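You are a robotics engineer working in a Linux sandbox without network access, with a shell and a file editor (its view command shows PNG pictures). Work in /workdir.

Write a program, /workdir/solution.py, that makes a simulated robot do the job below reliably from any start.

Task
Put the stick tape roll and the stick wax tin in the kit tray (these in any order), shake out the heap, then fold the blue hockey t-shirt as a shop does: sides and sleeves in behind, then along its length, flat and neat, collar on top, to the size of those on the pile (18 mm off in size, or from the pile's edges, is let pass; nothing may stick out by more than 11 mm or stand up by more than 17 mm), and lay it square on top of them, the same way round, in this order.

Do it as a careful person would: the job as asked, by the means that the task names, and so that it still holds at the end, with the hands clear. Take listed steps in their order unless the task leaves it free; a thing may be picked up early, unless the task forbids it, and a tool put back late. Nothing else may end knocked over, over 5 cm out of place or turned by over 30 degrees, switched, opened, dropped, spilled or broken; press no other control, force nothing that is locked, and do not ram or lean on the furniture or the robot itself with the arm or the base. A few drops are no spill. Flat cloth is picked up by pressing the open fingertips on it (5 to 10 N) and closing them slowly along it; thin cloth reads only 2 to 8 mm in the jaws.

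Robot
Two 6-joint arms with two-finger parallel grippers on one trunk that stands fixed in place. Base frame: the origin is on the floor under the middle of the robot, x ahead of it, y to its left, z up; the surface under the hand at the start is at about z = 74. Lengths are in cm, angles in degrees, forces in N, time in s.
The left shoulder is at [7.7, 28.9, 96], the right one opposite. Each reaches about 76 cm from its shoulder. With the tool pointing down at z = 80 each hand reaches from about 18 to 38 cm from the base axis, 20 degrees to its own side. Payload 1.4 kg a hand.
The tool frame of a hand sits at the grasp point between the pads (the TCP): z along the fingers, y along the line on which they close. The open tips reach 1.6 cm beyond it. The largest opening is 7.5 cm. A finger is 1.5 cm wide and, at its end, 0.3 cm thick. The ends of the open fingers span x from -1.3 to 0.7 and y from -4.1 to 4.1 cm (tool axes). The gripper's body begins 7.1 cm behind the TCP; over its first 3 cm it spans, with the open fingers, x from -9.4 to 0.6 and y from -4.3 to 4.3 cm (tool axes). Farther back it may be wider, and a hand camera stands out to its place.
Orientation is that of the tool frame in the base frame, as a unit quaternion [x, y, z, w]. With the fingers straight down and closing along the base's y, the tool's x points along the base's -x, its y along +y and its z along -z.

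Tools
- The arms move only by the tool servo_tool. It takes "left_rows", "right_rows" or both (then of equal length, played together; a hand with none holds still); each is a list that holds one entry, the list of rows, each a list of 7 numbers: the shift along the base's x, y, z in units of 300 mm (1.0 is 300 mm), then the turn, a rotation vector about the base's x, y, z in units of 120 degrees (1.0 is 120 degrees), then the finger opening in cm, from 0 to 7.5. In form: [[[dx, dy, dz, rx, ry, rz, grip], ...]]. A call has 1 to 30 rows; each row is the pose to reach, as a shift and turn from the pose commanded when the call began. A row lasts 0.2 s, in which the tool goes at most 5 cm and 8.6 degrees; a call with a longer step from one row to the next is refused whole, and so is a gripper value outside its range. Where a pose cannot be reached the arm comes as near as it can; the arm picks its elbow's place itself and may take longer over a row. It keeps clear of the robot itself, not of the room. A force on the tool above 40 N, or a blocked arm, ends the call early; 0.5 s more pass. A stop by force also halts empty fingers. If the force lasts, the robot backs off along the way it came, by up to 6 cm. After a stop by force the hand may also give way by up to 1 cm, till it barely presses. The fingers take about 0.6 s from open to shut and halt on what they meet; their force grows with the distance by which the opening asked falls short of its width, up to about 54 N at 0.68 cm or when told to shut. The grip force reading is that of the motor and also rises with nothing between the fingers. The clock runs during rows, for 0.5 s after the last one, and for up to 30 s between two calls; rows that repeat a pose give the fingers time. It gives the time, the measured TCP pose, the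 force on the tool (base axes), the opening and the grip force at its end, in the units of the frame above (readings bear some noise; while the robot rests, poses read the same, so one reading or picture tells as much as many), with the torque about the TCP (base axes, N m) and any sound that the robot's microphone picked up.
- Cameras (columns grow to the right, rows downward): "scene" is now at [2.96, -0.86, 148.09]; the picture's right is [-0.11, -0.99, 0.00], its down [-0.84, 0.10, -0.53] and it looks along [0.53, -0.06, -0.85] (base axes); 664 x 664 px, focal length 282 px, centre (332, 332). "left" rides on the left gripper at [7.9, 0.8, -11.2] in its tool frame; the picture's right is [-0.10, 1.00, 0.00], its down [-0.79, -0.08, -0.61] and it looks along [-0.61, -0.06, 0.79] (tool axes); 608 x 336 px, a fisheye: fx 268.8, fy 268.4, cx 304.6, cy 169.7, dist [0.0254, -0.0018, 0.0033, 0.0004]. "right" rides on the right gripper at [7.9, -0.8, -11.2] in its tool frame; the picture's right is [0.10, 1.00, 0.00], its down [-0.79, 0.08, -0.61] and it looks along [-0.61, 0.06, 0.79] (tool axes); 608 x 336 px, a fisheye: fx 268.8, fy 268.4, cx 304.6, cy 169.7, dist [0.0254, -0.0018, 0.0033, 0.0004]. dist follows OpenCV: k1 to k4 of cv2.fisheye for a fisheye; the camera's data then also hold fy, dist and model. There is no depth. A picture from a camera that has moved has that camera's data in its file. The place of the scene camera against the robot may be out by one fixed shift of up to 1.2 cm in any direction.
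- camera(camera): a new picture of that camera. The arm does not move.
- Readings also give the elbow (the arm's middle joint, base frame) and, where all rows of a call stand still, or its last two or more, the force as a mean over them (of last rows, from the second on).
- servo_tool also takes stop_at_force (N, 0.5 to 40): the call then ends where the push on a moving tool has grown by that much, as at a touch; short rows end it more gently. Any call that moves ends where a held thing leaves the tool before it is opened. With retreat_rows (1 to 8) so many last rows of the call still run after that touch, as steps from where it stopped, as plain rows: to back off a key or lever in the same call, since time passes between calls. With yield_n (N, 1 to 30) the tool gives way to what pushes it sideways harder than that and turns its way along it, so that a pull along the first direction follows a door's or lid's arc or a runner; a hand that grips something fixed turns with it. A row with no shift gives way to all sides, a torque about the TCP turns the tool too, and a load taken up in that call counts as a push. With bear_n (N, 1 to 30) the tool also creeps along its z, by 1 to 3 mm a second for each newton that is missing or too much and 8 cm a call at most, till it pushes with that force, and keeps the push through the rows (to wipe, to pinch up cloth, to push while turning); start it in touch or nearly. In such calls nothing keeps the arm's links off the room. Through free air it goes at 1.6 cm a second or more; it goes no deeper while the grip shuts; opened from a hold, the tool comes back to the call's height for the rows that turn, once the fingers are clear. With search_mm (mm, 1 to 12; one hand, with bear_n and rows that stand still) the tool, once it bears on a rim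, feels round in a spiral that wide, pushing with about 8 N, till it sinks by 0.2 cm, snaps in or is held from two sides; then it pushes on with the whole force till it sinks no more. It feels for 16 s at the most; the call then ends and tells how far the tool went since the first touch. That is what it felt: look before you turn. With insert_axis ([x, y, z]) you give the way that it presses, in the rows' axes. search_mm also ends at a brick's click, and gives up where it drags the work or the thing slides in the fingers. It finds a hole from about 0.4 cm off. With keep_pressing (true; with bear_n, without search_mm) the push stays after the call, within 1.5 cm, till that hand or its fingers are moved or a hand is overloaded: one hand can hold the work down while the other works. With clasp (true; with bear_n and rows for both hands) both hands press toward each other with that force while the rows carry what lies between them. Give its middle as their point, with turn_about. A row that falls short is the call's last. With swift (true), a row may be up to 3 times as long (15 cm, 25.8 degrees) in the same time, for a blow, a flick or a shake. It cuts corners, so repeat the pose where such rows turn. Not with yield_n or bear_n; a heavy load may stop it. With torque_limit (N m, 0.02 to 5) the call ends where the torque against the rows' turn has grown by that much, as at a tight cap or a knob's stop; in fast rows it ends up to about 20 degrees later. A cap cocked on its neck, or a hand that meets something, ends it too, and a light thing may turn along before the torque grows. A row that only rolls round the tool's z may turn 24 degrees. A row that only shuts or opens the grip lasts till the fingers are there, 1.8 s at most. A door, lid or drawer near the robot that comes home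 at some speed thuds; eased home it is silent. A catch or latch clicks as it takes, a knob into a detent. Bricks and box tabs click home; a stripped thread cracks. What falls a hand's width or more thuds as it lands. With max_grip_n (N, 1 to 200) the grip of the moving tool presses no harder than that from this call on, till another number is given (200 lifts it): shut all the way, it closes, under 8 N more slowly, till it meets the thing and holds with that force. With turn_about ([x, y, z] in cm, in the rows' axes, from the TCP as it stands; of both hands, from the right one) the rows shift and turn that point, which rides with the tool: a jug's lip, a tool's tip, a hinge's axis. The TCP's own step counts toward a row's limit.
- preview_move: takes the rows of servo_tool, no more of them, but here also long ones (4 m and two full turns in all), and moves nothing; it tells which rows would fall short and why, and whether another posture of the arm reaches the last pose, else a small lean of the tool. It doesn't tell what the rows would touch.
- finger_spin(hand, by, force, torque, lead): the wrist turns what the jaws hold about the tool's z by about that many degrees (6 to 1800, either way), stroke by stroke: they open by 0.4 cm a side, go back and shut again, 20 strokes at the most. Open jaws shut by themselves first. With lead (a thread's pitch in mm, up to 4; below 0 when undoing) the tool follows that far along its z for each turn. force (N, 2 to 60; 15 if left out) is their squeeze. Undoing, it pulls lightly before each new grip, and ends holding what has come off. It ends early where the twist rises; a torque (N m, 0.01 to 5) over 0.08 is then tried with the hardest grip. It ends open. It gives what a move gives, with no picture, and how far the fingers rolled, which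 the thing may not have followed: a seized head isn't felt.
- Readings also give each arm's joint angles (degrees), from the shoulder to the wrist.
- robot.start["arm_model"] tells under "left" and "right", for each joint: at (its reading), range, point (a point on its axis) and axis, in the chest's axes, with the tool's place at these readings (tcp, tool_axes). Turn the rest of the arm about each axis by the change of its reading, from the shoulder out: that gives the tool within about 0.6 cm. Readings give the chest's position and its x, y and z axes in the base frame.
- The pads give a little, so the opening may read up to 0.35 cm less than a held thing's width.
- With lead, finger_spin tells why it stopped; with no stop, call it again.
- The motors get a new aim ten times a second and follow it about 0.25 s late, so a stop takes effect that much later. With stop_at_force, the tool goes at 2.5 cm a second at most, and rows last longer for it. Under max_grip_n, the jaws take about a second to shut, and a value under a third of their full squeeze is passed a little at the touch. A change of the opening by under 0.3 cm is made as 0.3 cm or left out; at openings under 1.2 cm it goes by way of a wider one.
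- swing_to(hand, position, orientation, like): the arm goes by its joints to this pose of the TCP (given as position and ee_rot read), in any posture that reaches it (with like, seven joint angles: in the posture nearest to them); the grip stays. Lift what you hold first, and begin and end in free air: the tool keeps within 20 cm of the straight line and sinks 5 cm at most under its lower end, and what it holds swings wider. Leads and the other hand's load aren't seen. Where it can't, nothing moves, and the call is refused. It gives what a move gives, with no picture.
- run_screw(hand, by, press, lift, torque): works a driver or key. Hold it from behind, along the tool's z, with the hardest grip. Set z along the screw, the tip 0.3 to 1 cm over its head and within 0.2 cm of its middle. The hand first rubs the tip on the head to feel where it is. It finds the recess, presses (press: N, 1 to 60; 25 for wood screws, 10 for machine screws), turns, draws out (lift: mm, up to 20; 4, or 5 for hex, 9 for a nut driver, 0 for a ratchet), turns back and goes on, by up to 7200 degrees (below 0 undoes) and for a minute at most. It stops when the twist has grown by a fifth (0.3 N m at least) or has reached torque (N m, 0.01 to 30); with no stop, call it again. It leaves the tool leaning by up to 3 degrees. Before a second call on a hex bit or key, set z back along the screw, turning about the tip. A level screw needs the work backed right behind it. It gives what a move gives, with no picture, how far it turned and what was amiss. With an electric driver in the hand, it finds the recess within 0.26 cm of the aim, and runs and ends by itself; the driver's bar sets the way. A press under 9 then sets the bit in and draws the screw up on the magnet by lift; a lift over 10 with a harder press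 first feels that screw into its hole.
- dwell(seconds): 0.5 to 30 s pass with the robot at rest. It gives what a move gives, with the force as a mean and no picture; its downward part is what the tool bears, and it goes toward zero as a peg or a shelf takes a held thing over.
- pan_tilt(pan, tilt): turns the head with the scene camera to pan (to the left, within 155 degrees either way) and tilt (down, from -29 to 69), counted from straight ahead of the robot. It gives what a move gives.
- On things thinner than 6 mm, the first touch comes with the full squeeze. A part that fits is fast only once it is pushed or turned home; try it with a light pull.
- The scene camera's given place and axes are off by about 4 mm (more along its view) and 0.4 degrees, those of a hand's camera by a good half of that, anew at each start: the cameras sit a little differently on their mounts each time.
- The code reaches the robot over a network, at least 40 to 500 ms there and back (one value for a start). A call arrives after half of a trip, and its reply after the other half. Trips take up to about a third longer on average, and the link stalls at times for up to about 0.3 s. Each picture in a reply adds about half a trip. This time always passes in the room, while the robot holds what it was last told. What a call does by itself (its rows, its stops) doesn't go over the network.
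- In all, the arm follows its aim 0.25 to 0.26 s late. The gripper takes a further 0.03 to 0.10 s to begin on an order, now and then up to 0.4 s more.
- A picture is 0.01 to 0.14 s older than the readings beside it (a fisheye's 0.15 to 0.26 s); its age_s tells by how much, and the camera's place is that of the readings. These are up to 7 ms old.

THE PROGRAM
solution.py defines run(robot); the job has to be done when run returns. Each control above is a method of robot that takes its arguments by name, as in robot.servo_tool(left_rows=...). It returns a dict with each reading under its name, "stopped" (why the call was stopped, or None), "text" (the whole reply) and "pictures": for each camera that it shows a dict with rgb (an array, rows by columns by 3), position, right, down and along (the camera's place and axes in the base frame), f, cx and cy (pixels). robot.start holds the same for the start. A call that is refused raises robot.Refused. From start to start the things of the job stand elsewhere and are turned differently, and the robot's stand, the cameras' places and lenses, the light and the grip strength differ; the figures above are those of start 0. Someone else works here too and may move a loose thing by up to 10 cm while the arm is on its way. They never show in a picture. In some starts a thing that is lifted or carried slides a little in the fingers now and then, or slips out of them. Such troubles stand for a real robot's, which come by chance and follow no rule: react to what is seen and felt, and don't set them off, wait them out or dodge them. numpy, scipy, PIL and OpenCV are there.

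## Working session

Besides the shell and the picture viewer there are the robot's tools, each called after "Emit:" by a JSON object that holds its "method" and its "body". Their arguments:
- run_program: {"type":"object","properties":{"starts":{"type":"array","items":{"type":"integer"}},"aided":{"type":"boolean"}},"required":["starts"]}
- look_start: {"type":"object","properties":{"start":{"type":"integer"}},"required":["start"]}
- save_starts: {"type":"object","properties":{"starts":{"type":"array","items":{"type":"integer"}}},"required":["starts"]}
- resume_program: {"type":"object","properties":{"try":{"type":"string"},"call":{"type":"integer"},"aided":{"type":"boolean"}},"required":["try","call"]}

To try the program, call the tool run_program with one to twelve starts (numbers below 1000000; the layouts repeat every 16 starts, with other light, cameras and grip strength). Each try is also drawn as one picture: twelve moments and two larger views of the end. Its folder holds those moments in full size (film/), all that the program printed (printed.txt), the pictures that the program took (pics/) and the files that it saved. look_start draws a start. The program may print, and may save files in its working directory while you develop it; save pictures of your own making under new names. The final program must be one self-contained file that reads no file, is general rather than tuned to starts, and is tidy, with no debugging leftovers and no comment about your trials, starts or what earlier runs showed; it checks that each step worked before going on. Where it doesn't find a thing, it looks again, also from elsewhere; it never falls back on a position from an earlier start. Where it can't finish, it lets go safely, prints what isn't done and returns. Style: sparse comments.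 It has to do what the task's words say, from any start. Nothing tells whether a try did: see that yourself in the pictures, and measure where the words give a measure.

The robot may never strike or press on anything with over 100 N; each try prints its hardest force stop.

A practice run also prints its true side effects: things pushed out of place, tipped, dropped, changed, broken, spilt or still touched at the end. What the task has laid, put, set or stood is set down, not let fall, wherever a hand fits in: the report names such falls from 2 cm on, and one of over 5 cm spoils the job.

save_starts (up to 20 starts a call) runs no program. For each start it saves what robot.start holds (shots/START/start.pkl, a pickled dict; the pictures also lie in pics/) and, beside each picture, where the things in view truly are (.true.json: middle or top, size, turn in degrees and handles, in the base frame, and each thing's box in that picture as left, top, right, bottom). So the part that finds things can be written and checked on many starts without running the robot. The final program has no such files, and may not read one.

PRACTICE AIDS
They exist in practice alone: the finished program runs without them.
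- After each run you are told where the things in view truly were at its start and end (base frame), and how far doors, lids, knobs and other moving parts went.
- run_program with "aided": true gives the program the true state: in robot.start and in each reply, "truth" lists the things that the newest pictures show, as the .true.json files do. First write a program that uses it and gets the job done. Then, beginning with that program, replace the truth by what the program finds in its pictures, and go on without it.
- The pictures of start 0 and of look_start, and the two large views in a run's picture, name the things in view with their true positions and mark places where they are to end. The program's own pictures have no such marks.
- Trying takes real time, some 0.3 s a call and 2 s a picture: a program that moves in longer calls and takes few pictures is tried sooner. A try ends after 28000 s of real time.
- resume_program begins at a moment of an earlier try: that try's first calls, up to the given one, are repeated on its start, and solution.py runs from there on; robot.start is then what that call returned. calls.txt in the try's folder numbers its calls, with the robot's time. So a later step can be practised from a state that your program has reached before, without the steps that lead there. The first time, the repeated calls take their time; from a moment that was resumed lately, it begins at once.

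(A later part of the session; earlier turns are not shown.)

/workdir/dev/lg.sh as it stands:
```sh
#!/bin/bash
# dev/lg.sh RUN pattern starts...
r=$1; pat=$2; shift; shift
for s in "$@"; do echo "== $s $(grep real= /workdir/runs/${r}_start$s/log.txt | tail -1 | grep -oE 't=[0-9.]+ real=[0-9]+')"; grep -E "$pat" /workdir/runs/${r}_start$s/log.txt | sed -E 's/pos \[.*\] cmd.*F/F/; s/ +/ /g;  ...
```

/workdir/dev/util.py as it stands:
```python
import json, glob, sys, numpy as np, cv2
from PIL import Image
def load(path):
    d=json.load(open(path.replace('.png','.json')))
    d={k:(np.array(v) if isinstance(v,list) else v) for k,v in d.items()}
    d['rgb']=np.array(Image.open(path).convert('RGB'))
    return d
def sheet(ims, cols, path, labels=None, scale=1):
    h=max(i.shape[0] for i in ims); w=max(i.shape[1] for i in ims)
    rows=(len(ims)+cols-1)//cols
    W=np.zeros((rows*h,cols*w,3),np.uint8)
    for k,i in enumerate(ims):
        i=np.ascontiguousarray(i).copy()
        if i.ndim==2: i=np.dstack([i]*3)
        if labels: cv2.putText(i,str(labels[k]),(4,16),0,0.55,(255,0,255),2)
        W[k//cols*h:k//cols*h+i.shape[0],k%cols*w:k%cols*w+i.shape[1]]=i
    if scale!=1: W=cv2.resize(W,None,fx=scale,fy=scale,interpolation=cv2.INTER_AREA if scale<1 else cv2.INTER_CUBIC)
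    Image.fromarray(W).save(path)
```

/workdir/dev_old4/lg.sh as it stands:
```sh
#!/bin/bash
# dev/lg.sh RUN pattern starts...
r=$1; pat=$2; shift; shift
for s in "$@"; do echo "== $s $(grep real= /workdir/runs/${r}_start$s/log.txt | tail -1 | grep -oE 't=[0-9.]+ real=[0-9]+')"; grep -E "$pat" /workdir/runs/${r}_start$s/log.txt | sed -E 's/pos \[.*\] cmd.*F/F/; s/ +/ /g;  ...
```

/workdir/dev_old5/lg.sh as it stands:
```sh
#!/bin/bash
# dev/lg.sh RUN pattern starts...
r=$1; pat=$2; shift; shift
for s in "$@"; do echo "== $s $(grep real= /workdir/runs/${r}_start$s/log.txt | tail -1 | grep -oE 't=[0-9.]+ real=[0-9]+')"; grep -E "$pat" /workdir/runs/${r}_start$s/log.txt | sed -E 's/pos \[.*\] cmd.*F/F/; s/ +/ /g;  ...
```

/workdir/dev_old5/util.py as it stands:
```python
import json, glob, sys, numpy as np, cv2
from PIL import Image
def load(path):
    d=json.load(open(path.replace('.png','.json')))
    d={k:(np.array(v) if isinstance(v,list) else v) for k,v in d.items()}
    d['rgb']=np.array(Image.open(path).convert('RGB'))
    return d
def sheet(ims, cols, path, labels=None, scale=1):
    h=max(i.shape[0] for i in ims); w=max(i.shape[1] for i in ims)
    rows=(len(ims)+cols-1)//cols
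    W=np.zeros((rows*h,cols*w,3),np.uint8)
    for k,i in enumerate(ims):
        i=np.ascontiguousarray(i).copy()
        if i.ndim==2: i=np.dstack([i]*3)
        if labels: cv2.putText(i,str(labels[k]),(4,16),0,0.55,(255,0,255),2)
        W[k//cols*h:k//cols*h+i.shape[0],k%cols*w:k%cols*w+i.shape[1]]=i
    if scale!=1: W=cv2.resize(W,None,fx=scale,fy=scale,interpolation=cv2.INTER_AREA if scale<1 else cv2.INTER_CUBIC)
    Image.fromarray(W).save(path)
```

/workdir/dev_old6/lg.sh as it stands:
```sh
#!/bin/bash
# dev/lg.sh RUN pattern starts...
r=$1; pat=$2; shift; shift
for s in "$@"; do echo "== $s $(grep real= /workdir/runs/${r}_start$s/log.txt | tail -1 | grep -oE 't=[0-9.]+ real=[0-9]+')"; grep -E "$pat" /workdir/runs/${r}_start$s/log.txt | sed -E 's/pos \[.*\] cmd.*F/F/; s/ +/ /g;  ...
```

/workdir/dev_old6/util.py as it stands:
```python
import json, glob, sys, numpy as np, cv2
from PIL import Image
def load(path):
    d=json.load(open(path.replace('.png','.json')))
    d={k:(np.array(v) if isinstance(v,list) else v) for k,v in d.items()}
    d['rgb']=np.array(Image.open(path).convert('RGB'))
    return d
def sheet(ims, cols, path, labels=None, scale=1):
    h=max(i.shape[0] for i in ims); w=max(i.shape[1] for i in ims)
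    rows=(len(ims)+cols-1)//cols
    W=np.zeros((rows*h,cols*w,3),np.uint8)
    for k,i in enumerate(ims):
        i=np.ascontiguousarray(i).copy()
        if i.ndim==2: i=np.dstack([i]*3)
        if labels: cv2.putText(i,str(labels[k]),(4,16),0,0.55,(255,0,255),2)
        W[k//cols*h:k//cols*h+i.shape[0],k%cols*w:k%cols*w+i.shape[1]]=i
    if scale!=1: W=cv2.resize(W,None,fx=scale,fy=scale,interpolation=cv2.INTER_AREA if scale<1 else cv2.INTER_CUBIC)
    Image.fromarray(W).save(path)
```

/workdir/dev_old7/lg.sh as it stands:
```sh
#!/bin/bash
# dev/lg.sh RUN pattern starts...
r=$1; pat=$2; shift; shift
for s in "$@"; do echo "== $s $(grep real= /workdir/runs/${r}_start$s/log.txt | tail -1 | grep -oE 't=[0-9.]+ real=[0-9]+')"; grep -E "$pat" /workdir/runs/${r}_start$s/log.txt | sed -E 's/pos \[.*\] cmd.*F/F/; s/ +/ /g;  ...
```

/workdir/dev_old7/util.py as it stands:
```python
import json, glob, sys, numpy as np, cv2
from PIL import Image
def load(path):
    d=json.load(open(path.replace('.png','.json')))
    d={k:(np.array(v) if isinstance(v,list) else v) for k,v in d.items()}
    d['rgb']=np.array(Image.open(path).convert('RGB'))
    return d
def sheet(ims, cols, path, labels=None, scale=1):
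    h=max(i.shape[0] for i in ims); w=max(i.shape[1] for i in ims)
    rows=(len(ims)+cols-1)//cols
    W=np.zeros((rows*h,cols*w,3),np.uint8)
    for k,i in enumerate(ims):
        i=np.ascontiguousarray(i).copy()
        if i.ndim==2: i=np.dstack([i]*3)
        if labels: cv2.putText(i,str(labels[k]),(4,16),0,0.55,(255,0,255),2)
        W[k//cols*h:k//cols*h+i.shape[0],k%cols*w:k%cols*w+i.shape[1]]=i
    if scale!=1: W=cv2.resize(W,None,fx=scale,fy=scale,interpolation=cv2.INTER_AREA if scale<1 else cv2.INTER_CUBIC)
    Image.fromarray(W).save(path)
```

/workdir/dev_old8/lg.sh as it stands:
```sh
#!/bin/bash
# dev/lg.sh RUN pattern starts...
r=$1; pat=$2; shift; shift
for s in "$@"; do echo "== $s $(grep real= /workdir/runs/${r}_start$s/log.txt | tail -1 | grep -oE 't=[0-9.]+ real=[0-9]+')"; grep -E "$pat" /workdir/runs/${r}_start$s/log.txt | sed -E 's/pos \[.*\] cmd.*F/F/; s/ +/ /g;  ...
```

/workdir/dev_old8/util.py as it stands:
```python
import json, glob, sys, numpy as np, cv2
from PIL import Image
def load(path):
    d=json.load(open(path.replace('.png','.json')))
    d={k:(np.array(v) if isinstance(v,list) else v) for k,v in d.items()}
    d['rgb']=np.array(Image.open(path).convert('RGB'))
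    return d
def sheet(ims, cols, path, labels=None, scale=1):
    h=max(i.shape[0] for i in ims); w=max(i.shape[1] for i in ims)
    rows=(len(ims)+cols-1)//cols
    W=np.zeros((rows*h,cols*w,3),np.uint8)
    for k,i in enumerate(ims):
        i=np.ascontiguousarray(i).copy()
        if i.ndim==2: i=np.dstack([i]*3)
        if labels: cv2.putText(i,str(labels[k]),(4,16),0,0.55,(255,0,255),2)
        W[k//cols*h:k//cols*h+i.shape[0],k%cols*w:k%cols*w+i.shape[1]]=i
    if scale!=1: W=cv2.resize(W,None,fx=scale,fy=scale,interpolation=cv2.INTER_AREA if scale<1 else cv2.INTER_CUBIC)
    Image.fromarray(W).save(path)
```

Emit:
{"method": "run_program", "body": {"starts": [32,37,38,40,45,46,42,71,73,34,36,44], "aided": true}}

```text
start 32: the program ran to its end; ended at 568 s after 361 calls; force stops 0; side effects: none; picture: runs/028_start32/film.png
truly, at the start (base frame, cm): stick tape roll middle [41.2, 23.4, 75.2], turned -72.0 degrees; tray top [59.9, 3.8, 74.4], turned -76.0 degrees; stick wax tin middle [41.3, -0.2, 75.2], turned 177.0 degrees; blue hockey t-shirt middle [45.1, -17.3, 77.2], its own corners (two of the hem, then the upper outer ends) [[42.8, -23.3, 74.1], [45.5, -16.2, 74.1], [55.3, -11.0, 74.1], [50.6, -23.6, 74.1]], the middle of its top edge [56.7, -14.8, 74.3], 18% lying open; kit tray middle [59.9, 3.8, 75.7], turned -76.0 degrees
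truly, at the end (base frame, cm): stick tape roll middle [63.2, 4.7, 75.6], turned -46.0 degrees; tray top [60.3, 4.1, 74.4], turned -75.0 degrees; stick wax tin middle [57.4, 2.7, 75.6], turned -122.0 degrees; blue hockey t-shirt middle [59.1, -43.6, 77.1], its own corners (two of the hem, then the upper outer ends) [[61.8, -31.9, 75.0], [67.2, -41.0, 74.7], [61.8, -39.7, 74.5], [60.6, -42.7, 75.9]], the middle of its top edge [68.6, -37.9, 74.9], 26% lying open; folded red t-shirt middle [48.9, -53.5, 77.1], turned -95.0 degrees; folded grey t-shirt middle [48.6, -53.6, 75.0], turned -97.0 degrees
Trying again: the wax tin is not where it was

start 37: the program ran to its end; ended at 494 s after 235 calls; force stops 0; side effects: none; picture: runs/028_start37/film.png
truly, at the start (base frame, cm): stick tape roll middle [50.2, 4.6, 75.2], turned -80.0 degrees; tray top [68.7, 3.3, 74.4], turned -120.0 degrees; stick wax tin middle [43.4, -5.6, 75.2], turned -56.0 degrees; blue hockey t-shirt middle [45.8, -26.0, 77.0], its own corners (two of the hem, then the upper outer ends) [[38.2, -23.5, 74.2], [44.6, -28.8, 74.5], [44.1, -34.5, 74.1], [40.8, -16.8, 74.1]], the middle of its top edge [55.5, -29.0, 74.9], 18% lying open
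truly, at the end (base frame, cm): stick tape roll middle [65.8, 6.3, 75.6], turned -73.0 degrees; tray top [69.4, 4.9, 74.4], turned -117.0 degrees; stick wax tin middle [70.1, 2.4, 75.6], turned -37.0 degrees; blue hockey t-shirt middle [38.8, -11.5, 75.6], its own corners (two of the hem, then the upper outer ends) [[39.7, -1.6, 75.7], [45.7, 12.8, 74.2], [37.9, 3.3, 74.4], [40.6, -32.7, 76.0]], the middle of its top edge [47.2, -17.7, 74.2], 34% lying open; folded red t-shirt middle [56.8, -70.2, 77.1], turned -91.0 degrees; folded grey t-shirt middle [56.5, -70.0, 75.0], turned -94.0 degrees

start 38: the program ran to its end; ended at 491 s after 275 calls; force stops 0; side effects: none; picture: runs/028_start38/film.png
truly, at the start (base frame, cm): stick tape roll middle [49.2, 11.0, 75.2], turned -88.0 degrees; tray top [64.3, 14.0, 74.4], turned -81.0 degrees; stick wax tin middle [37.7, -5.5, 75.2], turned -18.0 degrees; blue hockey t-shirt middle [46.7, -19.1, 77.2], its own corners (two of the hem, then the upper outer ends) [[44.2, -13.2, 74.1], [47.1, -20.2, 74.1], [43.6, -30.7, 74.1], [38.3, -18.3, 74.1]], the middle of its top edge [39.9, -28.9, 74.3], 18% lying open
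truly, at the end (base frame, cm): stick tape roll middle [60.3, 13.1, 75.6], turned -53.0 degrees; tray top [64.3, 14.1, 74.4], turned -83.0 degrees; stick wax tin middle [66.8, 13.0, 75.6], turned 40.0 degrees; blue hockey t-shirt middle [41.7, 10.6, 75.6], its own corners (two of the hem, then the upper outer ends) [[44.0, -14.2, 74.2], [43.2, 3.7, 74.2], [42.6, 31.6, 75.4], [40.0, -5.4, 76.2]], the middle of its top edge [45.8, 21.2, 75.3], 34% lying open; folded red t-shirt middle [53.0, -64.3, 77.1], turned -85.0 degrees; folded grey t-shirt middle [53.0, -63.7, 75.0], turned -88.0 degrees

start 40: the program ran to its end; ended at 620 s after 326 calls; force stops 0; side effects: none; picture: runs/028_start40/film.png
truly, at the start (base frame, cm): stick tape roll middle [44.0, 14.1, 75.2], turned -113.0 degrees; tray top [62.2, 12.6, 74.4], turned -129.0 degrees; stick wax tin middle [42.2, 5.3, 75.2], turned 72.0 degrees; blue hockey t-shirt middle [46.0, -17.9, 77.2], its own corners (two of the hem, then the upper outer ends) [[47.3, -24.1, 74.1], [45.8, -16.8, 74.1], [51.1, -7.0, 74.1], [54.0, -20.2, 74.1]], the middle of its top edge [54.4, -9.5, 74.3], 18% lying open; kit tray middle [62.2, 12.6, 75.7], turned -129.0 degrees
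truly, at the end (base frame, cm): stick tape roll middle [59.7, 14.7, 75.6], turned -119.0 degrees; tray top [62.5, 12.2, 74.4], turned -131.0 degrees; stick wax tin middle [65.2, 10.8, 75.6], turned 87.0 degrees; blue hockey t-shirt middle [72.2, -31.4, 75.2], its own corners (two of the hem, then the upper outer ends) [[71.5, -18.2, 75.1], [80.7, -25.4, 75.6], [69.8, -27.4, 74.9], [72.5, -27.1, 74.5]], the middle of its top edge [80.6, -24.4, 75.0], 30% lying open; folded red t-shirt middle [62.0, -57.5, 77.1], turned -111.0 degrees; folded grey t-shirt middle [61.9, -57.0, 75.0], turned -113.0 degrees
Trying again: the tape roll is not where it was

start 45: the program ran to its end; ended at 548 s after 320 calls; force stops 0; side effects: none; picture: runs/028_start45/film.png
truly, at the start (base frame, cm): stick tape roll middle [35.9, 17.8, 75.2], turned -77.0 degrees; tray top [66.7, 11.4, 74.4], turned -62.0 degrees; stick wax tin middle [40.8, 4.1, 75.2], turned -14.0 degrees; blue hockey t-shirt middle [46.7, -17.9, 77.2], its own corners (two of the hem, then the upper outer ends) [[50.3, -23.2, 74.1], [46.1, -17.0, 74.1], [47.4, -5.9, 74.1], [55.0, -17.0, 74.1]], the middle of its top edge [51.4, -7.0, 74.3], 18% lying open
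truly, at the end (base frame, cm): stick tape roll middle [70.1, 14.4, 75.6], turned -23.0 degrees; tray top [67.9, 12.5, 74.4], turned -61.0 degrees; stick wax tin middle [64.2, 11.0, 75.6], turned 47.0 degrees; blue hockey t-shirt middle [32.5, -9.0, 74.9], its own corners (two of the hem, then the upper outer ends) [[49.1, -3.8, 75.2], [28.6, 18.0, 69.3], [38.2, -8.9, 76.8], [34.1, -32.9, 75.7]], the middle of its top edge [40.1, -21.9, 74.2], 42% lying open; folded red t-shirt middle [57.1, -64.2, 77.1], turned -111.0 degrees; folded grey t-shirt middle [57.0, -63.6, 75.0], turned -114.0 degrees
Trying again: the wax tin is not where it was
Trying again: the t-shirt is not where it was
Trying again: the t-shirt is not where it was
Trying again: the t-shirt is not where it was

start 46: the program ran to its end; ended at 654 s after 363 calls; force stops 0; side effects: none; picture: runs/028_start46/film.png
truly, at the start (base frame, cm): stick tape roll middle [34.3, 3.5, 75.2], turned 145.0 degrees; tray top [61.2, 6.8, 74.4], turned -105.0 degrees; stick wax tin middle [36.8, -12.4, 75.2], turned -6.0 degrees; blue hockey t-shirt middle [46.3, -25.4, 77.0], its own corners (two of the hem, then the upper outer ends) [[46.0, -17.4, 74.2], [43.2, -25.2, 74.5], [37.7, -26.7, 74.1], [53.2, -17.5, 74.1]], the middle of its top edge [46.8, -35.5, 74.9], 18% lying open; kit tray middle [61.2, 6.8, 75.7], turned -105.0 degrees
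truly, at the end (base frame, cm): stick tape roll middle [59.3, 8.6, 75.6], turned 174.0 degrees; tray top [61.1, 5.4, 74.4], turned -106.0 degrees; stick wax tin middle [65.6, 6.6, 75.6], turned 36.0 degrees; blue hockey t-shirt middle [42.5, -12.5, 75.7], its own corners (two of the hem, then the upper outer ends) [[36.4, -33.1, 75.9], [39.2, -21.2, 74.2], [35.9, 5.8, 74.1], [43.8, -13.8, 74.1]], the middle of its top edge [47.6, 0.7, 74.2], 31% lying open; folded red t-shirt middle [48.1, -75.8, 77.1], turned -92.0 degrees; folded grey t-shirt middle [47.8, -75.7, 75.0], turned -95.0 degrees
Trying again: the t-shirt is not where it was
Trying again: the t-shirt is not where it was
Trying again: the t-shirt is not where it was

start 42: the program ran to its end; ended at 616 s after 316 calls; force stops 0; side effects: none; picture: runs/028_start42/film.png
truly, at the start (base frame, cm): stick tape roll middle [42.3, 22.6, 75.2], turned -60.0 degrees; tray top [49.9, 2.0, 74.4], turned -95.0 degrees; stick wax tin middle [31.0, -3.3, 75.2], turned 149.0 degrees; blue hockey t-shirt middle [42.0, -20.6, 77.0], its own corners (two of the hem, then the upper outer ends) [[49.8, -18.4, 74.2], [41.5, -17.7, 74.5], [38.6, -12.7, 74.1], [51.4, -25.4, 74.1]], the middle of its top edge [32.4, -23.6, 74.9], 17% lying open; kit tray middle [49.9, 2.0, 75.7], turned -95.0 degrees
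truly, at the end (base frame, cm): stick tape roll middle [53.0, 0.6, 75.6], turned -79.0 degrees; tray top [50.4, 1.4, 74.4], turned -91.0 degrees; stick wax tin middle [46.8, 2.0, 75.6], turned 171.0 degrees; blue hockey t-shirt middle [35.2, 10.8, 75.6], its own corners (two of the hem, then the upper outer ends) [[35.6, -14.0, 74.2], [26.1, 2.8, 74.2], [34.4, 34.3, 76.1], [35.3, -0.2, 75.3]], the middle of its top edge [37.7, 17.5, 74.1], 32% lying open; folded red t-shirt middle [43.6, -71.1, 77.1], turned -114.0 degrees; folded grey t-shirt middle [43.5, -70.3, 75.0], turned -116.0 degrees

start 71: the program ran to its end; ended at 568 s after 366 calls; force stops 0; side effects: none; picture: runs/028_start71/film.png
truly, at the start (base frame, cm): stick tape roll middle [38.3, 30.4, 75.2], turned -95.0 degrees; tray top [56.7, 25.1, 74.4], turned -120.0 degrees; stick wax tin middle [33.4, 20.3, 75.2], turned -127.0 degrees; blue hockey t-shirt middle [51.5, -13.7, 74.2], its own corners (two of the hem, then the upper outer ends) [[24.7, -30.6, 74.2], [26.5, 5.8, 74.2], [65.5, 13.1, 74.3], [62.8, -41.7, 74.3]], the middle of its top edge [73.9, -14.8, 74.2], 100% lying open
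truly, at the end (base frame, cm): stick tape roll middle [59.1, 25.6, 75.6], turned -101.0 degrees; tray top [56.5, 26.6, 74.4], turned -117.0 degrees; stick wax tin middle [52.9, 28.4, 75.6], turned -108.0 degrees; blue hockey t-shirt middle [51.4, -66.0, 77.9], its own corners (two of the hem, then the upper outer ends) [[66.3, -64.9, 78.9], [61.2, -74.1, 78.9], [52.6, -67.7, 79.8], [54.4, -63.3, 79.1]], the middle of its top edge [55.3, -75.5, 74.2], 32% lying open; folded red t-shirt middle [58.7, -61.7, 77.1], turned -112.0 degrees; folded grey t-shirt middle [58.5, -61.0, 75.0], turned -115.0 degrees; kit tray middle [56.5, 26.6, 75.7], turned -117.0 degrees

start 73: the program ran to its end; ended at 578 s after 340 calls; force stops 0; side effects: none; picture: runs/028_start73/film.png
truly, at the start (base frame, cm): stick tape roll middle [30.9, 19.3, 75.2], turned -74.0 degrees; tray top [59.4, 25.3, 74.4], turned -113.0 degrees; stick wax tin middle [38.6, 11.0, 75.2], turned -91.0 degrees; blue hockey t-shirt middle [51.8, -17.5, 74.2], its own corners (two of the hem, then the upper outer ends) [[24.6, -33.9, 74.2], [27.1, 2.5, 74.3], [66.3, 9.0, 74.3], [62.6, -45.7, 74.3]], the middle of its top edge [74.1, -19.0, 74.2], 100% lying open; kit tray middle [59.4, 25.3, 75.7], turned -113.0 degrees
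truly, at the end (base frame, cm): stick tape roll middle [62.7, 25.8, 75.6], turned -52.0 degrees; tray top [59.4, 27.1, 74.4], turned -110.0 degrees; stick wax tin middle [56.5, 27.9, 75.6], turned -64.0 degrees; blue hockey t-shirt middle [50.2, -2.7, 74.5], its own corners (two of the hem, then the upper outer ends) [[26.4, -22.3, 74.8], [24.7, 10.9, 75.3], [59.7, 20.0, 74.8], [58.2, -15.8, 75.2]], the middle of its top edge [71.4, -2.0, 74.2], 86% lying open; folded red t-shirt middle [53.3, -64.3, 77.1], turned -91.0 degrees; folded grey t-shirt middle [53.0, -64.1, 75.0], turned -94.0 degrees

start 34: the program ran to its end; ended at 528 s after 341 calls; force stops 0; side effects: none; picture: runs/028_start34/film.png
truly, at the start (base frame, cm): stick tape roll middle [30.1, 26.8, 75.2], turned -71.0 degrees; tray top [46.3, 19.0, 74.4], turned -109.0 degrees; stick wax tin middle [28.3, 17.9, 75.2], turned 87.0 degrees; blue hockey t-shirt middle [48.8, -18.3, 74.2], its own corners (two of the hem, then the upper outer ends) [[22.8, -36.6, 74.2], [22.8, -0.1, 74.2], [61.4, 9.1, 74.3], [61.5, -45.7, 74.3]], the middle of its top edge [71.2, -18.3, 74.2], 100% lying open; kit tray middle [46.3, 19.0, 75.7], turned -109.0 degrees
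truly, at the end (base frame, cm): stick tape roll middle [65.5, 37.4, 75.6], turned -59.0 degrees; tray top [62.7, 36.4, 74.4], turned -89.0 degrees; stick wax tin middle [58.8, 36.4, 75.6], turned 120.0 degrees; blue hockey t-shirt middle [38.6, -10.1, 75.6], its own corners (two of the hem, then the upper outer ends) [[32.7, -32.6, 74.5], [36.8, -15.5, 74.1], [40.1, 10.8, 74.1], [31.7, -4.1, 76.6]], the middle of its top edge [44.6, 5.6, 74.3], 30% lying open; folded red t-shirt middle [44.4, -66.2, 77.1], turned -73.0 degrees; folded grey t-shirt middle [44.3, -65.3, 75.0], turned -75.0 degrees; kit tray middle [62.7, 36.4, 75.7], turned -89.0 degrees
Trying again: an arm did not get there
Trying again: an arm did not get there
Trying again: an arm did not get there
Trying again: an arm did not get there
Trying again: an arm did not get there
Trying again: an arm did not get there
Trying again: an arm did not get there

start 36: the program ran to its end; ended at 353 s after 215 calls; force stops 0; side effects: none; picture: runs/028_start36/film.png
truly, at the start (base frame, cm): stick tape roll middle [44.8, 32.4, 75.2], turned -88.0 degrees; tray top [53.6, 17.0, 74.4], turned -104.0 degrees; stick wax tin middle [27.9, 17.0, 75.2], turned -88.0 degrees; blue hockey t-shirt middle [52.2, -19.3, 74.2], its own corners (two of the hem, then the upper outer ends) [[25.8, -36.9, 74.2], [26.7, -0.4, 74.3], [65.6, 7.8, 74.3], [64.2, -47.1, 74.3]], the middle of its top edge [74.6, -19.9, 74.2], 100% lying open; kit tray middle [53.6, 17.0, 75.7], turned -104.0 degrees
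truly, at the end (base frame, cm): stick tape roll middle [56.6, 18.1, 75.6], turned -108.0 degrees; tray top [53.5, 18.6, 74.4], turned -101.0 degrees; stick wax tin middle [49.9, 19.9, 75.6], turned -73.0 degrees; blue hockey t-shirt middle [41.5, -64.0, 79.3], its own corners (two of the hem, then the upper outer ends) [[51.9, -57.3, 79.1], [53.7, -64.3, 79.9], [43.9, -59.5, 79.6], [45.1, -64.9, 79.5]], the middle of its top edge [52.8, -62.7, 79.4], 29% lying open; folded grey t-shirt middle [43.5, -62.7, 75.0], turned -76.0 degrees

start 44: the program ran to its end; ended at 447 s after 232 calls; force stops 0; side effects: none; picture: runs/028_start44/film.png
truly, at the start (base frame, cm): stick tape roll middle [33.7, 25.4, 75.2], turned -117.0 degrees; tray top [48.9, 12.5, 74.4], turned -86.0 degrees; stick wax tin middle [34.7, 11.7, 75.2], turned -77.0 degrees; blue hockey t-shirt middle [52.2, -17.6, 74.2], its own corners (two of the hem, then the upper outer ends) [[25.5, -34.7, 74.2], [27.0, 1.7, 74.3], [66.0, 9.3, 74.3], [63.8, -45.5, 74.3]], the middle of its top edge [74.6, -18.5, 74.2], 100% lying open; kit tray middle [48.9, 12.5, 75.7], turned -86.0 degrees
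truly, at the end (base frame, cm): stick tape roll middle [44.7, 12.5, 75.6], turned -125.0 degrees; tray top [48.9, 12.4, 74.4], turned -87.0 degrees; stick wax tin middle [51.5, 13.1, 75.6], turned -66.0 degrees; blue hockey t-shirt middle [46.3, -63.3, 79.3], its own corners (two of the hem, then the upper outer ends) [[56.8, -56.1, 79.1], [58.3, -60.6, 79.3], [47.2, -60.4, 80.2], [45.6, -63.1, 79.0]], the middle of its top edge [55.8, -59.7, 78.7], 29% lying open; folded red t-shirt middle [48.1, -62.2, 77.1], turned -66.0 degrees; folded grey t-shirt middle [47.8, -61.9, 75.0], turned -68.0 degrees
Trying again: the tape roll is not where it was
Trying again: the cloth has slipped from the fingers
```

```bash
cd /workdir; W=170 dev/lg.sh 028 'MARK|TROUBLE|TAUT|CHOICE|YOKE|LAID|FIT|BODY|END|MISS|Error|File|DONE|TIME' 32 37 38 40 45 46 42
```

```text
== 32 t=559.3 real=5479
TROUBLE the wax tin is not where it was
FIT 0 [40.5 7.5] -77.0 10.18
MARK shake_out 74
TAUT 44.0 True 0.28 0.34
CHOICE right [56.8 -8.3] corner
TAUT 58.57 False 0.15 0.22
CHOICE left [59.4 10.3] back
YOKE [ 9.8 15.5] -44.5 0.34 0.0
MARK spread 160
LAID 42 [27.1 -4.5] 8.5 [3.10, 9.42]
FIT 0 [28.3 -3.3] -0.25 1.23
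BODY [28.3 -4. ] -0.25 0.94 sleeves [7.3 7.4] hem 34.15 collar 2.62
MARK tug_sleeves 187
FIT 0 [28.2 -4.5] 0.0 0.78
BODY [27.1 -3.6] -0.5 0.8 sleeves [ 9.3 10.7] hem 34.2 collar 2.76
MARK tug_hem 205
MISS0 t=352.0 real=3619 right tip [ 32.3 -16.8 74.2] cmd [ 32.4 -16.8 74.2] F [2.4, 0.9, 8.0] w 0.0 gf 41.4 
FIT 0 [26.3 -3.2] -2.5 0.65
BODY [25.8 -3.3] -2.5 0.64 sleeves [8.8 9.6] hem 34.4 collar 3.33
MARK fold_first_side 234
FIT 1 [23.4 3.2] 3.75 0.48 [6.40, 9.55]
MARK fold_second_side 263
MARK fold_strip 290
MARK fold_strip 298
MARK measure_packet 326
TIME UP
== 37 t=486.1 real=5630
FIT 0 [ 40.3 -52.1] 77.0 9.92
MARK shake_out 66
TAUT 38.97 True 0.43 0.26
TAUT 44.65 True 0.43 0.26
CHOICE right [56.4 -5. ] corner
TAUT 54.71 True 0.43 0.13
CHOICE left [54.7 -4.9] corner
TAUT 57.63 False 0.33 0.26
CHOICE right [58.9 12. ] print
TIME UP
== 38 t=484.9 real=5603
FIT 0 [ 23.3 -21.9] 0.0 9.46
MARK shake_out 66
TAUT 56.66 False 0.31 0.51
CHOICE right [ 38.6 -33.4] diagonal
TAUT 57.14 False 0.31 0.37
CHOICE left [55. 1.8] corner
MISS0 t=237.0 real=2869 left tip [52.9 -0.1 74.9] cmd [52.8 -0.2 74.9] F [-3.7, 2.5, 7.8] w 0.14 gf 57.4 
TAUT 53.57 True 0.17 0.41
CHOICE right [ 43.6 -32.2] diagonal
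TAUT 59.43 False 0.17 0.27
CHOICE right [51. -1.2] corner
TAUT 57.35 False 0.37 0.27
CHOICE right [ 60.1 -14. ] back
YOKE [ 10.1 -16.9] 41.0 0.2 0.0
MARK spread 225
LAID 42 [27.8 -3.7] -2.0 [4.68, 1.37]
TIME UP
== 40 t=609.2 real=5694
TROUBLE the tape roll is not where it was
FIT 0 [ 22.5 -16.9] 0.0 9.57
MARK shake_out 55
FIT 0 [ 22.5 -16.8] 0.0 9.57
MARK shake_out 71
TAUT 58.15 False 0.21 0.36
CHOICE right [62. 8.8] print
TAUT 58.32 False 0.18 0.21
CHOICE left [59.6 9.6] back
YOKE [11.7 18.4] -50.25 0.32 0.0
MARK spread 147
LAID 42 [26.2 -2.2] -5.0 [6.96, 3.34]
FIT 0 [26.4 -3.3] 1.0 1.9
BODY [26.2 -2.7] 1.0 1.08 sleeves [5.5 5.6] hem 33.35 collar 1.62
MARK tug_sleeves 171
FIT 0 [26.2 -2.8] 1.5 0.87
BODY [25.4 -2.6] 1.0 0.9 sleeves [ 9.3 10.6] hem 30.35 collar 3.14
MARK tug_hem 189
FIT 0 [24.9 -2.7] 1.25 0.63
BODY [24.3 -2.3] 1.25 0.6 sleeves [8.3 9.2] hem 34.15 collar 3.37
MARK fold_first_side 207
FIT 1 [24.7 6.1] 0.0 0.38 [6.30, 6.80]
MARK fold_second_side 233
MARK fold_strip 258
MARK fold_strip 265
MARK measure_packet 293
TIME UP
== 45 t=542.0 real=5502
TROUBLE the wax tin is not where it was
FIT 0 [ 22.5 -16.4] 0.0 9.56
MARK shake_out 74
TAUT 42.52 True 0.4 0.36
TAUT 48.96 True 0.32 0.25
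CHOICE right [ 51.4 -25.7] diagonal
TAUT 58.3 False 0.32 0.22
CHOICE right [60. 11.9] print
TAUT 58.55 False 0.18 0.22
CHOICE left [57.2 10.8] back
YOKE [ 8.4 18.7] -48.75 0.38 0.0
MARK spread 203
MISS0 t=358.2 real=3781 right tip [ 26. -23.9 73.6] cmd [ 26. -23.8 73.6] F [-0.1, 0.5, 0.9] w 0.0 gf 38.4 
TROUBLE the t-shirt is not where it was
YOKE [ 8.8 19.4] -50.5 0.36 0.0
MARK spread 217
TROUBLE the t-shirt is not where it was
YOKE [ 8.8 19.4] -50.5 0.36 0.0
MARK spread 222
MISS0 t=380.9 real=3917 right tip [ 25.1 -23.8 72.6] cmd [ 25.1 -23.9 72.6] F [-0.2, -0.6, 1.9] w 0.0 gf 41.0 
TROUBLE the t-shirt is not where it was
MARK shake_out 236
MISS0 t=448.0 real=4590 left tip [32. -1.1 74.6] cmd [32. -1.1 74.6] F [-2.2, 2.1, 7.0] w 0.14 gf 53.4 
TAUT 53.05 True 0.18 0.36
CHOICE right [ 43.2 -31.4] diagonal
TAUT 59.47 False 0.18 0.25
CHOICE left [49. 0.8] corner
TIME UP
== 46 t=648.0 real=5916
FIT 0 [ 22.8 -24.7] 0.0 9.62
MARK shake_out 71
TAUT 58.53 False 0.17 0.32
CHOICE left [59.3 9.5] back
YOKE [ 8.6 11.5] -42.0 0.36 0.0
MARK spread 113
LAID 42 [27.6 -1.9] 4.25 [1.17, 2.09]
LAID 70 [27.5 -2.2] 4.75 [-0.17, 3.42]
FIT 0 [27.1 -1.1] -3.5 2.42
BODY [27. -1.9] 2.5 0.96 sleeves [0.2 2.9] hem 33.9 collar 3.75
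MARK lay_again 146
TAUT 52.14 True 0.17 0.42
CHOICE left [64.1 5.4] back
YOKE [14. 12.] -47.0 0.24 0.0
MARK spread 169
LAID 42 [26.9 -3. ] 8.0 [0.42, 3.15]
LAID 70 [26.6 -3.3] 7.75 [1.22, 4.75]
FIT 0 [26.6 -2.7] 1.0 2.05
BODY [26.6 -2.8] 1.0 0.94 sleeves [4.2 3.5] hem 34.15 collar 2.73
MARK tug_sleeves 205
FIT 0 [26. -5.7] 3.0 1.36
BODY [25. -6.7] 5.5 1.14 sleeves [8.8 6.4] hem 18.7 collar 3.26
MARK tug_sleeves 223
FIT 0 [26. -7.9] 5.5 1.28
BODY [25. -7.6] 5.5 1.18 sleeves [9. 7.7] hem 31.95 collar 3.94
MARK tug_hem 244
FIT 0 [23.8 -6.1] 3.25 0.89
BODY [23.5 -6.8] 2.5 0.74 sleeves [10.3 6.9] hem 34.25 collar 4.07
MARK fold_first_side 262
FIT 1 [23.5 1.2] 7.75 0.5 [7.15, 7.00]
MARK fold_second_side 294
TROUBLE the t-shirt is not where it was
FIT 1 [23.5 1.3] 7.75 0.5 [7.00, 6.95]
MARK fold_second_side 299
TROUBLE the t-shirt is not where it was
FIT 1 [23.5 1.3] 7.75 0.5 [7.05, 6.95]
MARK fold_second_side 304
TROUBLE the t-shirt is not where it was
MARK shake_out 309
TIME UP
== 42 t=609.9 real=5604
FIT 0 [ 17.5 -23.2] 0.0 10.1
MARK shake_out 52
FIT 0 [ 17.5 -23.2] 0.0 10.1
MARK shake_out 68
TAUT 58.08 False 0.16 0.27
CHOICE left [59.4 8.6] back
YOKE [11.2 16. ] -48.5 0.38 0.0
MARK spread 110
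LAID 42 [22. -6.5] 11.5 [0.47, 6.60]
LAID 70 [21.8 -6.3] 11.5 [-0.37, 4.17]
FIT 0 [21.4 -6.4] 4.0 2.33
BODY [21.3 -6.4] 4.0 1.03 sleeves [2.4 2.5] hem 33.9 collar 2.82
MARK tug_sleeves 141
FIT 0 [19.4 -5.7] 4.0 1.4
BODY [18.3 -4.9] 1.0 0.91 sleeves [9.5 7.5] hem 24.0 collar 3.9
MARK tug_sleeves 161
FIT 0 [17.5 -3.2] 0.0 1.42
BODY [17.5 -5.6] 0.0 1.13 sleeves [12.1 6.3] hem 21.0 collar 3.5
MARK tug_hem 181
MISS0 t=368.7 real=3369 right tip [ 29.8 -18.8 74.1] cmd [ 29.8 -18.8 74.1] F [-0.7, -1.0, 7.6] w 0.0 gf 42.9 
MISS5 t=379.0 real=3490 right tip [ 29. -18.4 74.1] cmd [ 29.1 -18.4 74.1] F [1.1, -0.3, 8.4] w 0.12 gf 55.9 
FIT 0 [17.5 -4. ] 0.25 1.54
BODY [17.6 -5.5] -0.25 1.21 sleeves [9.9 6.9] hem 34.15 collar 3.62
MARK lay_again 216
TAUT 54.3 True 0.35 0.19
CHOICE right [ 57.7 -16.7] back
YOKE [ 6.8 -15.8] 36.75 0.21 0.0
MARK spread 239
LAID 42 [23.6 -4.7] 2.0 [3.96, 0.33]
LAID 70 [23.4 -4.7] 1.25 [5.29, -1.12]
FIT 0 [21.8 -4.2] 2.5 2.2
BODY [21.7 -4.6] 2.5 0.97 sleeves [ 5.1 -0.5] hem 33.95 collar 3.22
MARK lay_again 269
TAUT 57.71 False 0.28 0.27
TIME UP
```

```bash
cd /workdir; W=170 dev/lg.sh 028 'MARK|TROUBLE|TAUT|CHOICE|YOKE|LAID|FIT|BODY|END|MISS|Error|File|DONE|TIME|OBLONG|PACKET|TOW|TRIM|   !' 71 73 34 36 44
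```

```text
== 71 t=559.7 real=5413
FIT 0 [ 26.3 -12.8] -3.0 0.23
MARK lay_again 47
FIT 0 [ 26.3 -12.8] -3.0 0.23
MARK lay_again 63
TAUT 58.56 False 0.28 0.3
CHOICE left [62.7 8.2] back
YOKE [13.7 14.9] -47.0 0.29 0.0
MARK spread 92
LAID 42 [24. -2.5] -1.5 [4.88, 5.39]
FIT 0 [24. -2.4] 0.0 1.53
BODY [24. -1.7] 0.0 0.82 sleeves [3.8 5.9] hem 34.05 collar 3.62
MARK tug_sleeves 127
FIT 0 [23.7 -1.9] -1.0 0.79
BODY [23. -1.3] -3.0 0.67 sleeves [9.7 9.8] hem 34.55 collar 3.38
MARK fold_first_side 148
MISS0 t=249.0 real=2269 left tip [62.2 21.7 74.6] cmd [62.2 21.8 74.6] F [0.8, -0.6, 9.7] w 0.0 gf 42.1 
OBLONG [27. -3.2] -1.45 42.39 print 0.25 
FIT 1 [22.8 0.4] 4.0 0.52 [7.30, 8.85]
MARK fold_second_side 186
OBLONG [26.7 -7. ] 15.96 44.85 print 0.25 
MARK fold_strip 212
OBLONG [28.6 -6. ] 13.99 28.63 print 0.0 
MARK fold_strip 219
OBLONG [48.1 2.4] 197.1 23.7 print 60.5 
MARK measure_packet 244
PACKET [48.1 2.5] 197.02 [23.7 21. ] print 59.44 pile [ 57.7 -62.5] -21.06 
TOW 32 guess [ 5.7 28.3] 79.22 seen [ 3.6 28.6] 69.53 cover 0.84
TOW 15 guess [ 7.7 11.7] 61.51 seen [ 9.3 13.3] 46.01 cover 0.8
TOW 7 guess [7.9 2.7] 41.92 seen [11.4 4.1] 42.42 cover 0.66
TOW 0 guess [ 0.4 -0.6] -3.5 seen [ 2.9 -1.2] -8.5 cover 0.81
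TRIM [-2. -0.6] seen [ 1.4 -2.1] -6.44 cover 0.72
PACKET AT [ 55.7 -63.6] -28.27 0.85
MARK square_up 274
END [-1.4 -1.7] -8.81 error 3.81 tug 2.88 [-10.2 -7.5] [ 1.5 -1.6]
 ! None [('right hand ', 'row 1 (row 1: joint 4 at its end (1 is at the shoulder); short by 0.4 cm and 0.0 degrees)')]
PACKET AT [ 55.2 -64.1] -26.52 0.78
MARK square_up 290
END [-1.8 -2.3] -7.06 error 4.02 tug 3.27 [-10.2 -7.5] [ 1.2 -1.1]
 ! None [('right hand ', 'row 1 (row 1: joint 4 at its end (1 is at the shoulder); short by 0.8 cm and 0.0 degrees)')]
PACKET AT [ 54.8 -63.9] -27.15 0.76
MARK square_up 302
END [-2.2 -2.3] -7.69 error 4.18 tug 3.32 [-10.2 -7.5] [ 1.3 -1.3]
PACKET AT [ 54.7 -64.8] -25.71 0.73
MARK square_up 315
END [-2. -3.2] -6.25 error 4.69 tug 4.08 [-10.2 -7.5] [ 0.9 -0.7]
 ! None [('right hand ', "row 2 (row 2: the arm can't take that pose from this posture; short by 1.1 cm and 0.0 degrees)")]
MISS0 t=510.5 real=4864 right tip [ 42.8 -73.2 76.8] cmd [ 42.9 -73.2 76.8] F [-2.2, 1.2, 0.9] w 0.0 gf 41.5 
MISS5 t=526.8 real=5130 right tip [ 45.3 -74.5 75.4] cmd [ 45.2 -74.5 75.4] F [-0.7, 3.3, 9.7] w 0.02 gf 0.1 
DONE True
== 73 t=572.5 real=5481
FIT 0 [ 25.1 -16.4] -4.25 0.29
MARK lay_again 47
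FIT 0 [ 25.1 -16.3] -4.5 0.29
MARK lay_again 63
MISS0 t=94.0 real=248 left tip [62.1 7.9 74.1] cmd [62.1 7.9 74.1] F [-4.5, 2.0, 3.4] w 0.0 gf 35.6 
MISS0 t=122.9 real=583 right tip [ 27.2 -29. 74.2] cmd [ 27.2 -29. 74.2] F [-0.8, -0.6, 11.1] w 0.0 gf 27.7 
MISS5 t=134.9 real=830 right tip [ 26.8 -28.3 74.2] cmd [ 26.8 -28.3 74.2] F [-0.7, -1.4, 9.4] w 0.0 gf 39.4 
TAUT 58.5 False 0.16 0.32
CHOICE right [ 61.8 -13.8] back
YOKE [ 11.8 -20. ] 46.0 0.24 0.0
MARK spread 120
LAID 42 [22.8 -3.5] 3.25 [6.93, 0.02]
LAID 70 [21.9 -3.9] 6.75 [2.69, 2.10]
FIT 0 [21.7 -1.9] 0.0 2.13
BODY [21.6 -2.5] 2.5 1.03 sleeves [4.3 1.6] hem 33.35 collar 3.27
MARK tug_sleeves 154
FIT 0 [20.4 -6.7] 5.5 1.58
BODY [19.6 -6.4] 5.75 1.08 sleeves [7.1 3.9] hem 36.4 collar 3.69
MARK tug_sleeves 172
FIT 0 [19.5 -7.5] 6.0 1.59
BODY [19.5 -7.3] 6.0 1.13 sleeves [9.5 4.1] hem 36.4 collar 2.96
MARK lay_again 196
TAUT 59.03 False 0.32 0.19
CHOICE right [ 60.8 -12.7] back
YOKE [ 11.3 -18.8] 46.0 0.3 0.0
MARK spread 219
LAID 42 [22.1 -3.3] 4.25 [5.23, 0.57]
LAID 70 [21.9 -2.8] 4.25 [4.11, 1.88]
FIT 0 [21.4 -2.4] 0.25 1.96
BODY [21.4 -2.4] 0.0 0.86 sleeves [6.2 1. ] hem 34.15 collar 3.0
MARK lay_again 253
MISS0 t=456.9 real=4411 right tip [ 25.6 -17.3 74.4] cmd [ 25.6 -17.3 74.4] F [1.0, -1.2, 9.7] w 0.13 gf 50.4 
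MISS5 t=474.6 real=4594 right tip [ 24.3 -17.2 74.3] cmd [ 24.4 -17.2 74.3] F [0.1, -3.0, 9.6] w 0.0 gf 39.7 
TAUT 59.26 False 0.26 0.19
CHOICE right [ 61.4 -11.9] back
 ! None [('left hand ', "row 4 (row 4: the arm would meet the robot's body; short by 0.4 cm and 0.0 degrees)")]
YOKE [ 12.5 -19.8] 47.5 0.51 0.0
MARK spread 300
TIME UP
== 34 t=486.0 real=5416
FIT 0 [ 22.1 -19.1] 0.0 0.24
BODY [ 22.2 -19.2] 0.5 0.26 sleeves [9.2 9.5] hem 36.3 collar 3.38
MARK fold_first_side 52
OBLONG [ 22.2 -18.9] -0.18 47.25 print 1.31 
FIT 1 [ 22.1 -18.9] 0.0 0.23 [17.90, 24.25]
FIT 0 [ 22.1 -19.1] 0.0 0.24
BODY [ 22.1 -19. ] 0.0 0.25 sleeves [9.4 9.3] hem 36.2 collar 3.62
MARK fold_first_side 68
MISS0 t=106.8 real=439 left tip [60.8 8.1 75.4] cmd [60.8 8.1 75.3] F [-4.7, 1.8, 5.8] w 0.0 gf 30.9 
OBLONG [21.2 -2.8] -1.9 46.41 print 0.12 
FIT 1 [21.1 0.8] 2.0 0.28 [8.90, 10.40]
MARK fold_second_side 107
MISS0 t=156.6 real=1196 right tip [ 60.7 -22.9 74.5] cmd [ 60.7 -22.9 74.5] F [2.3, 0.5, 9.0] w 0.0 gf 41.0 
OBLONG [22.2 0.4] 8.34 46.65 print 0.25 
MARK fold_strip 138
OBLONG [22. 1.5] 0.42 34.52 print 0.0 
MARK fold_strip 145
OBLONG [29.3 1.5] 196.97 10.12 print 0.0 
FIT 1 [45.1 -9.5] 168.05 5.13 [1.50, None]
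FIT 0 [ 31.3 -24.1] 90.25 8.6
MARK shake_out 176
 ! stopped in row 11 (left hand): the force on the tool changed by as much as was asked; the commanded pose now lies on the row's line, as far along as the tool got []
TAUT 53.74 True 0.33 0.31
CHOICE right [50.8 -5.5] corner
TAUT 58.99 False 0.25 0.21
CHOICE left [ 55.7 -12.9] print
TAUT 58.42 False 0.26 0.3
CHOICE right [ 57. -11.5] back
 ! None [('left hand ', "row 4 (row 4: the arm would meet the robot's body; short by 2.2 cm and 0.0 degrees)")]
 ! None [('left hand ', "row 1 (row 1: the arm would meet the robot's body; short by 3.4 cm and 0.0 degrees)")]
 ! None [('left hand ', "row 1 (row 1: the arm would meet the robot's body; short by 3.4 cm and 0.0 degrees)")]
YOKE [ 8.9 -22.3] 51.25 0.27 0.0
MARK spread 292
 ! None [('left hand ', "row 1 (row 1: the arm would meet the robot's body; short by 3.3 cm and 0.0 degrees)")]
TROUBLE an arm did not get there
 ! None [('left hand ', "row 1 (row 1: the arm would meet the robot's body; short by 3.5 cm and 0.0 degrees)")]
YOKE [ 8.9 -22.3] 51.25 0.27 0.0
MARK spread 296
 ! None [('left hand ', "row 1 (row 1: the arm would meet the robot's body; short by 3.1 cm and 0.0 degrees)")]
TROUBLE an arm did not get there
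 ! None [('left hand ', "row 1 (row 1: the arm would meet the robot's body; short by 3.2 cm and 0.0 degrees)")]
YOKE [ 8.9 -22.3] 51.0 0.27 0.0
MARK spread 300
 ! None [('left hand ', "row 1 (row 1: the arm would meet the robot's body; short by 3.1 cm and 0.0 degrees)")]
TROUBLE an arm did not get there
 ! None [('left hand ', "row 1 (row 1: the arm would meet the robot's body; short by 3.4 cm and 0.0 degrees)")]
MARK shake_out 304
 ! None [('left hand ', "row 1 (row 1: the arm would meet the robot's body; short by 3.4 cm and 0.0 degrees)")]
TIME UP
 ! None [('left hand ', "row 1 (row 1: the arm would meet the robot's body; short by 3.3 cm and 0.0 degrees)")]
 ! None [('left hand ', "row 1 (row 1: the arm would meet the robot's body; short by 3.5 cm and 0.0 degrees)")]
 ! None [('left hand ', "row 1 (row 1: the arm would meet the robot's body; short by 3.1 cm and 0.0 degrees)")]
TROUBLE an arm did not get there
 ! None [('left hand ', "row 1 (row 1: the arm would meet the robot's body; short by 3.4 cm and 0.0 degrees)")]
 ! None [('left hand ', "row 1 (row 1: the arm would meet the robot's body; short by 3.0 cm and 0.0 degrees)")]
TROUBLE an arm did not get there
 ! None [('left hand ', "row 1 (row 1: the arm would meet the robot's body; short by 3.2 cm and 0.0 degrees)")]
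 ! None [('left hand ', "row 1 (row 1: the arm would meet the robot's body; short by 3.0 cm and 0.0 degrees)")]
TROUBLE an arm did not get there
 ! None [('left hand ', "row 1 (row 1: the arm would meet the robot's body; short by 3.5 cm and 0.0 degrees)")]
 ! None [('left hand ', "row 1 (row 1: the arm would meet the robot's body; short by 3.3 cm and 0.0 degrees)")]
TROUBLE an arm did not get there
 ! None [('left hand ', "row 1 (row 1: the arm would meet the robot's body; short by 3.4 cm and 0.0 degrees)")]
 ! None [('left hand ', "row 1 (row 1: the arm would meet the robot's body; short by 3.2 cm and 0.0 degrees)")]
== 36 t=342.9 real=3046
FIT 0 [ 26.2 -18.4] -2.0 0.23
BODY [ 26.2 -18.6] -2.0 0.24 sleeves [9.3 9.3] hem 36.1 collar 3.75
MARK fold_first_side 52
OBLONG [ 26.2 -18.8] -1.14 47.01 print 2.44 
FIT 1 [ 26.2 -18.4] -1.75 0.22 [17.80, 24.15]
FIT 0 [ 26.2 -18.4] -2.0 0.23
BODY [ 26.2 -18.5] -2.0 0.24 sleeves [9.3 9.3] hem 36.1 collar 3.75
MARK fold_first_side 68
OBLONG [25.7 -1.7] -5.64 42.11 print 0.06 
FIT 1 [21. 0.5] 1.75 0.31 [10.70, 10.00]
MARK fold_second_side 96
MISS0 t=170.2 real=1020 right tip [ 60. -24.1 74.4] cmd [ 60. -24. 74.4] F [-0.6, 0.9, 9.0] w 0.0 gf 40.9 
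MISS5 t=179.3 real=1172 right tip [ 58.7 -24.3 74.4] cmd [ 58.8 -24.2 74.4] F [-3.4, -0.4, 7.6] w 0.0 gf 40.8 
MISS-5 t=192.8 real=1384 right tip [ 58.7 -24.2 74.3] cmd [ 58.7 -24.1 74.3] F [-5.6, 0.9, 9.5] w 0.0 gf 18.8 
OBLONG [25.7 -0.3] -0.98 43.13 print 0.12 
MARK fold_strip 140
OBLONG [25.6 -0.5] -1.26 34.52 print 0.0 
MARK fold_strip 147
OBLONG [48. 0.6] 175.24 23.69 print 66.5 
MARK measure_packet 175
PACKET [48. 0.7] 175.32 [23.7 21.6] print 63.94 pile [ 42.7 -63.3] 15.95 
TOW 32 guess [21. 23.9] 46.07 seen [18.8 24.2] 51.57 cover 0.76
TOW 15 guess [12.6 8.7] 23.78 seen [12.9 9.5] 23.28 cover 0.62
TOW 7 guess [6.8 3. ] 11.36 seen [7.5 3.8] 12.61 cover 0.68
TOW 0 guess [ 0.5 -0.6] -3.5 seen [-1.6 0.4] 1.62 cover 0.76
PACKET AT [ 42. -62.8] 17.17 0.81
MARK square_up 199
END [-0.5 0.7] -0.38 error 0.81 tug 0.68 [-10.1 7.8] [-0.1 -0.2]
DONE True
== 44 t=437.1 real=3651
TROUBLE the tape roll is not where it was
FIT 0 [ 27.3 -17.5] -2.0 0.21
BODY [ 27.2 -17.5] -2.25 0.09 sleeves [9.4 9.6] hem 36.45 collar 3.63
MARK fold_first_side 60
OBLONG [ 27.2 -17.4] -2.27 48.09 print 2.56 
FIT 1 [ 27.3 -17.5] -2.5 0.19 [18.20, 24.65]
FIT 0 [ 27.3 -17.5] -2.25 0.21
BODY [ 27.2 -17.5] -2.25 0.09 sleeves [9.4 9.6] hem 36.5 collar 3.63
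MARK fold_first_side 76
OBLONG [26.7 2.6] -7.37 43.96 print 0.31 
FIT 1 [24. 5.6] -2.0 0.31 [10.00, 11.10]
MARK fold_second_side 107
 ! stopped in row 4 (left hand): the held thing left the tool; the commanded pose is now the measured one []
TROUBLE the cloth has slipped from the fingers
OBLONG [26.5 -2. ] -13.13 46.11 print 0.75 
FIT 1 [26.2 1.1] -8.25 0.25 [10.00, 11.00]
MARK fold_second_side 132
OBLONG [27.7 0.1] 1.91 47.59 print 0.69 
MARK fold_strip 156
OBLONG [26.5 0.4] -2.52 32.91 print 0.0 
MARK fold_strip 163
OBLONG [49.6 -0.3] 175.4 24.4 print 61.94 
MARK measure_packet 188
PACKET [49.6 -0.3] 175.4 [24.4 21.6] print 60.31 pile [ 48.8 -63.6] 22.68 
 ! stopped in row 5 (right hand): the held thing left the tool; the commanded pose is now the measured one []
TOW 32 guess [21.7 23.2] 44.16 seen [21.3 23.8] 47.72 cover 0.79
TOW 15 guess [13.2 8.6] 18.9 seen [12.7 8.8] 19.71 cover 0.7
TOW 7 guess [6.9 3. ] 10.22 seen [8.3 4.5] 11.03 cover 0.67
TOW 0 guess [ 0.5 -0.7] -3.5 seen [1.4 0.6] -2.38 cover 0.79
TRIM [-0.5 -1.4] seen [0.3 0.4] -5.06 cover 0.83
TRIM [ 0.7 -1.1] seen [-0.3 -0.1] -2.56 cover 0.81
PACKET AT [ 48.4 -63.8] 23.78 0.85
MARK square_up 216
END [-0.4 -0.1] -0.5 error 0.5 tug 0.35 [-10.5 -2.6] [ 0.1 -0.1]
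DONE True
```

```bash
cd /workdir; python3 /tmp/f4.py 028 36 44 71 32 40
```

```text
(no output)
```

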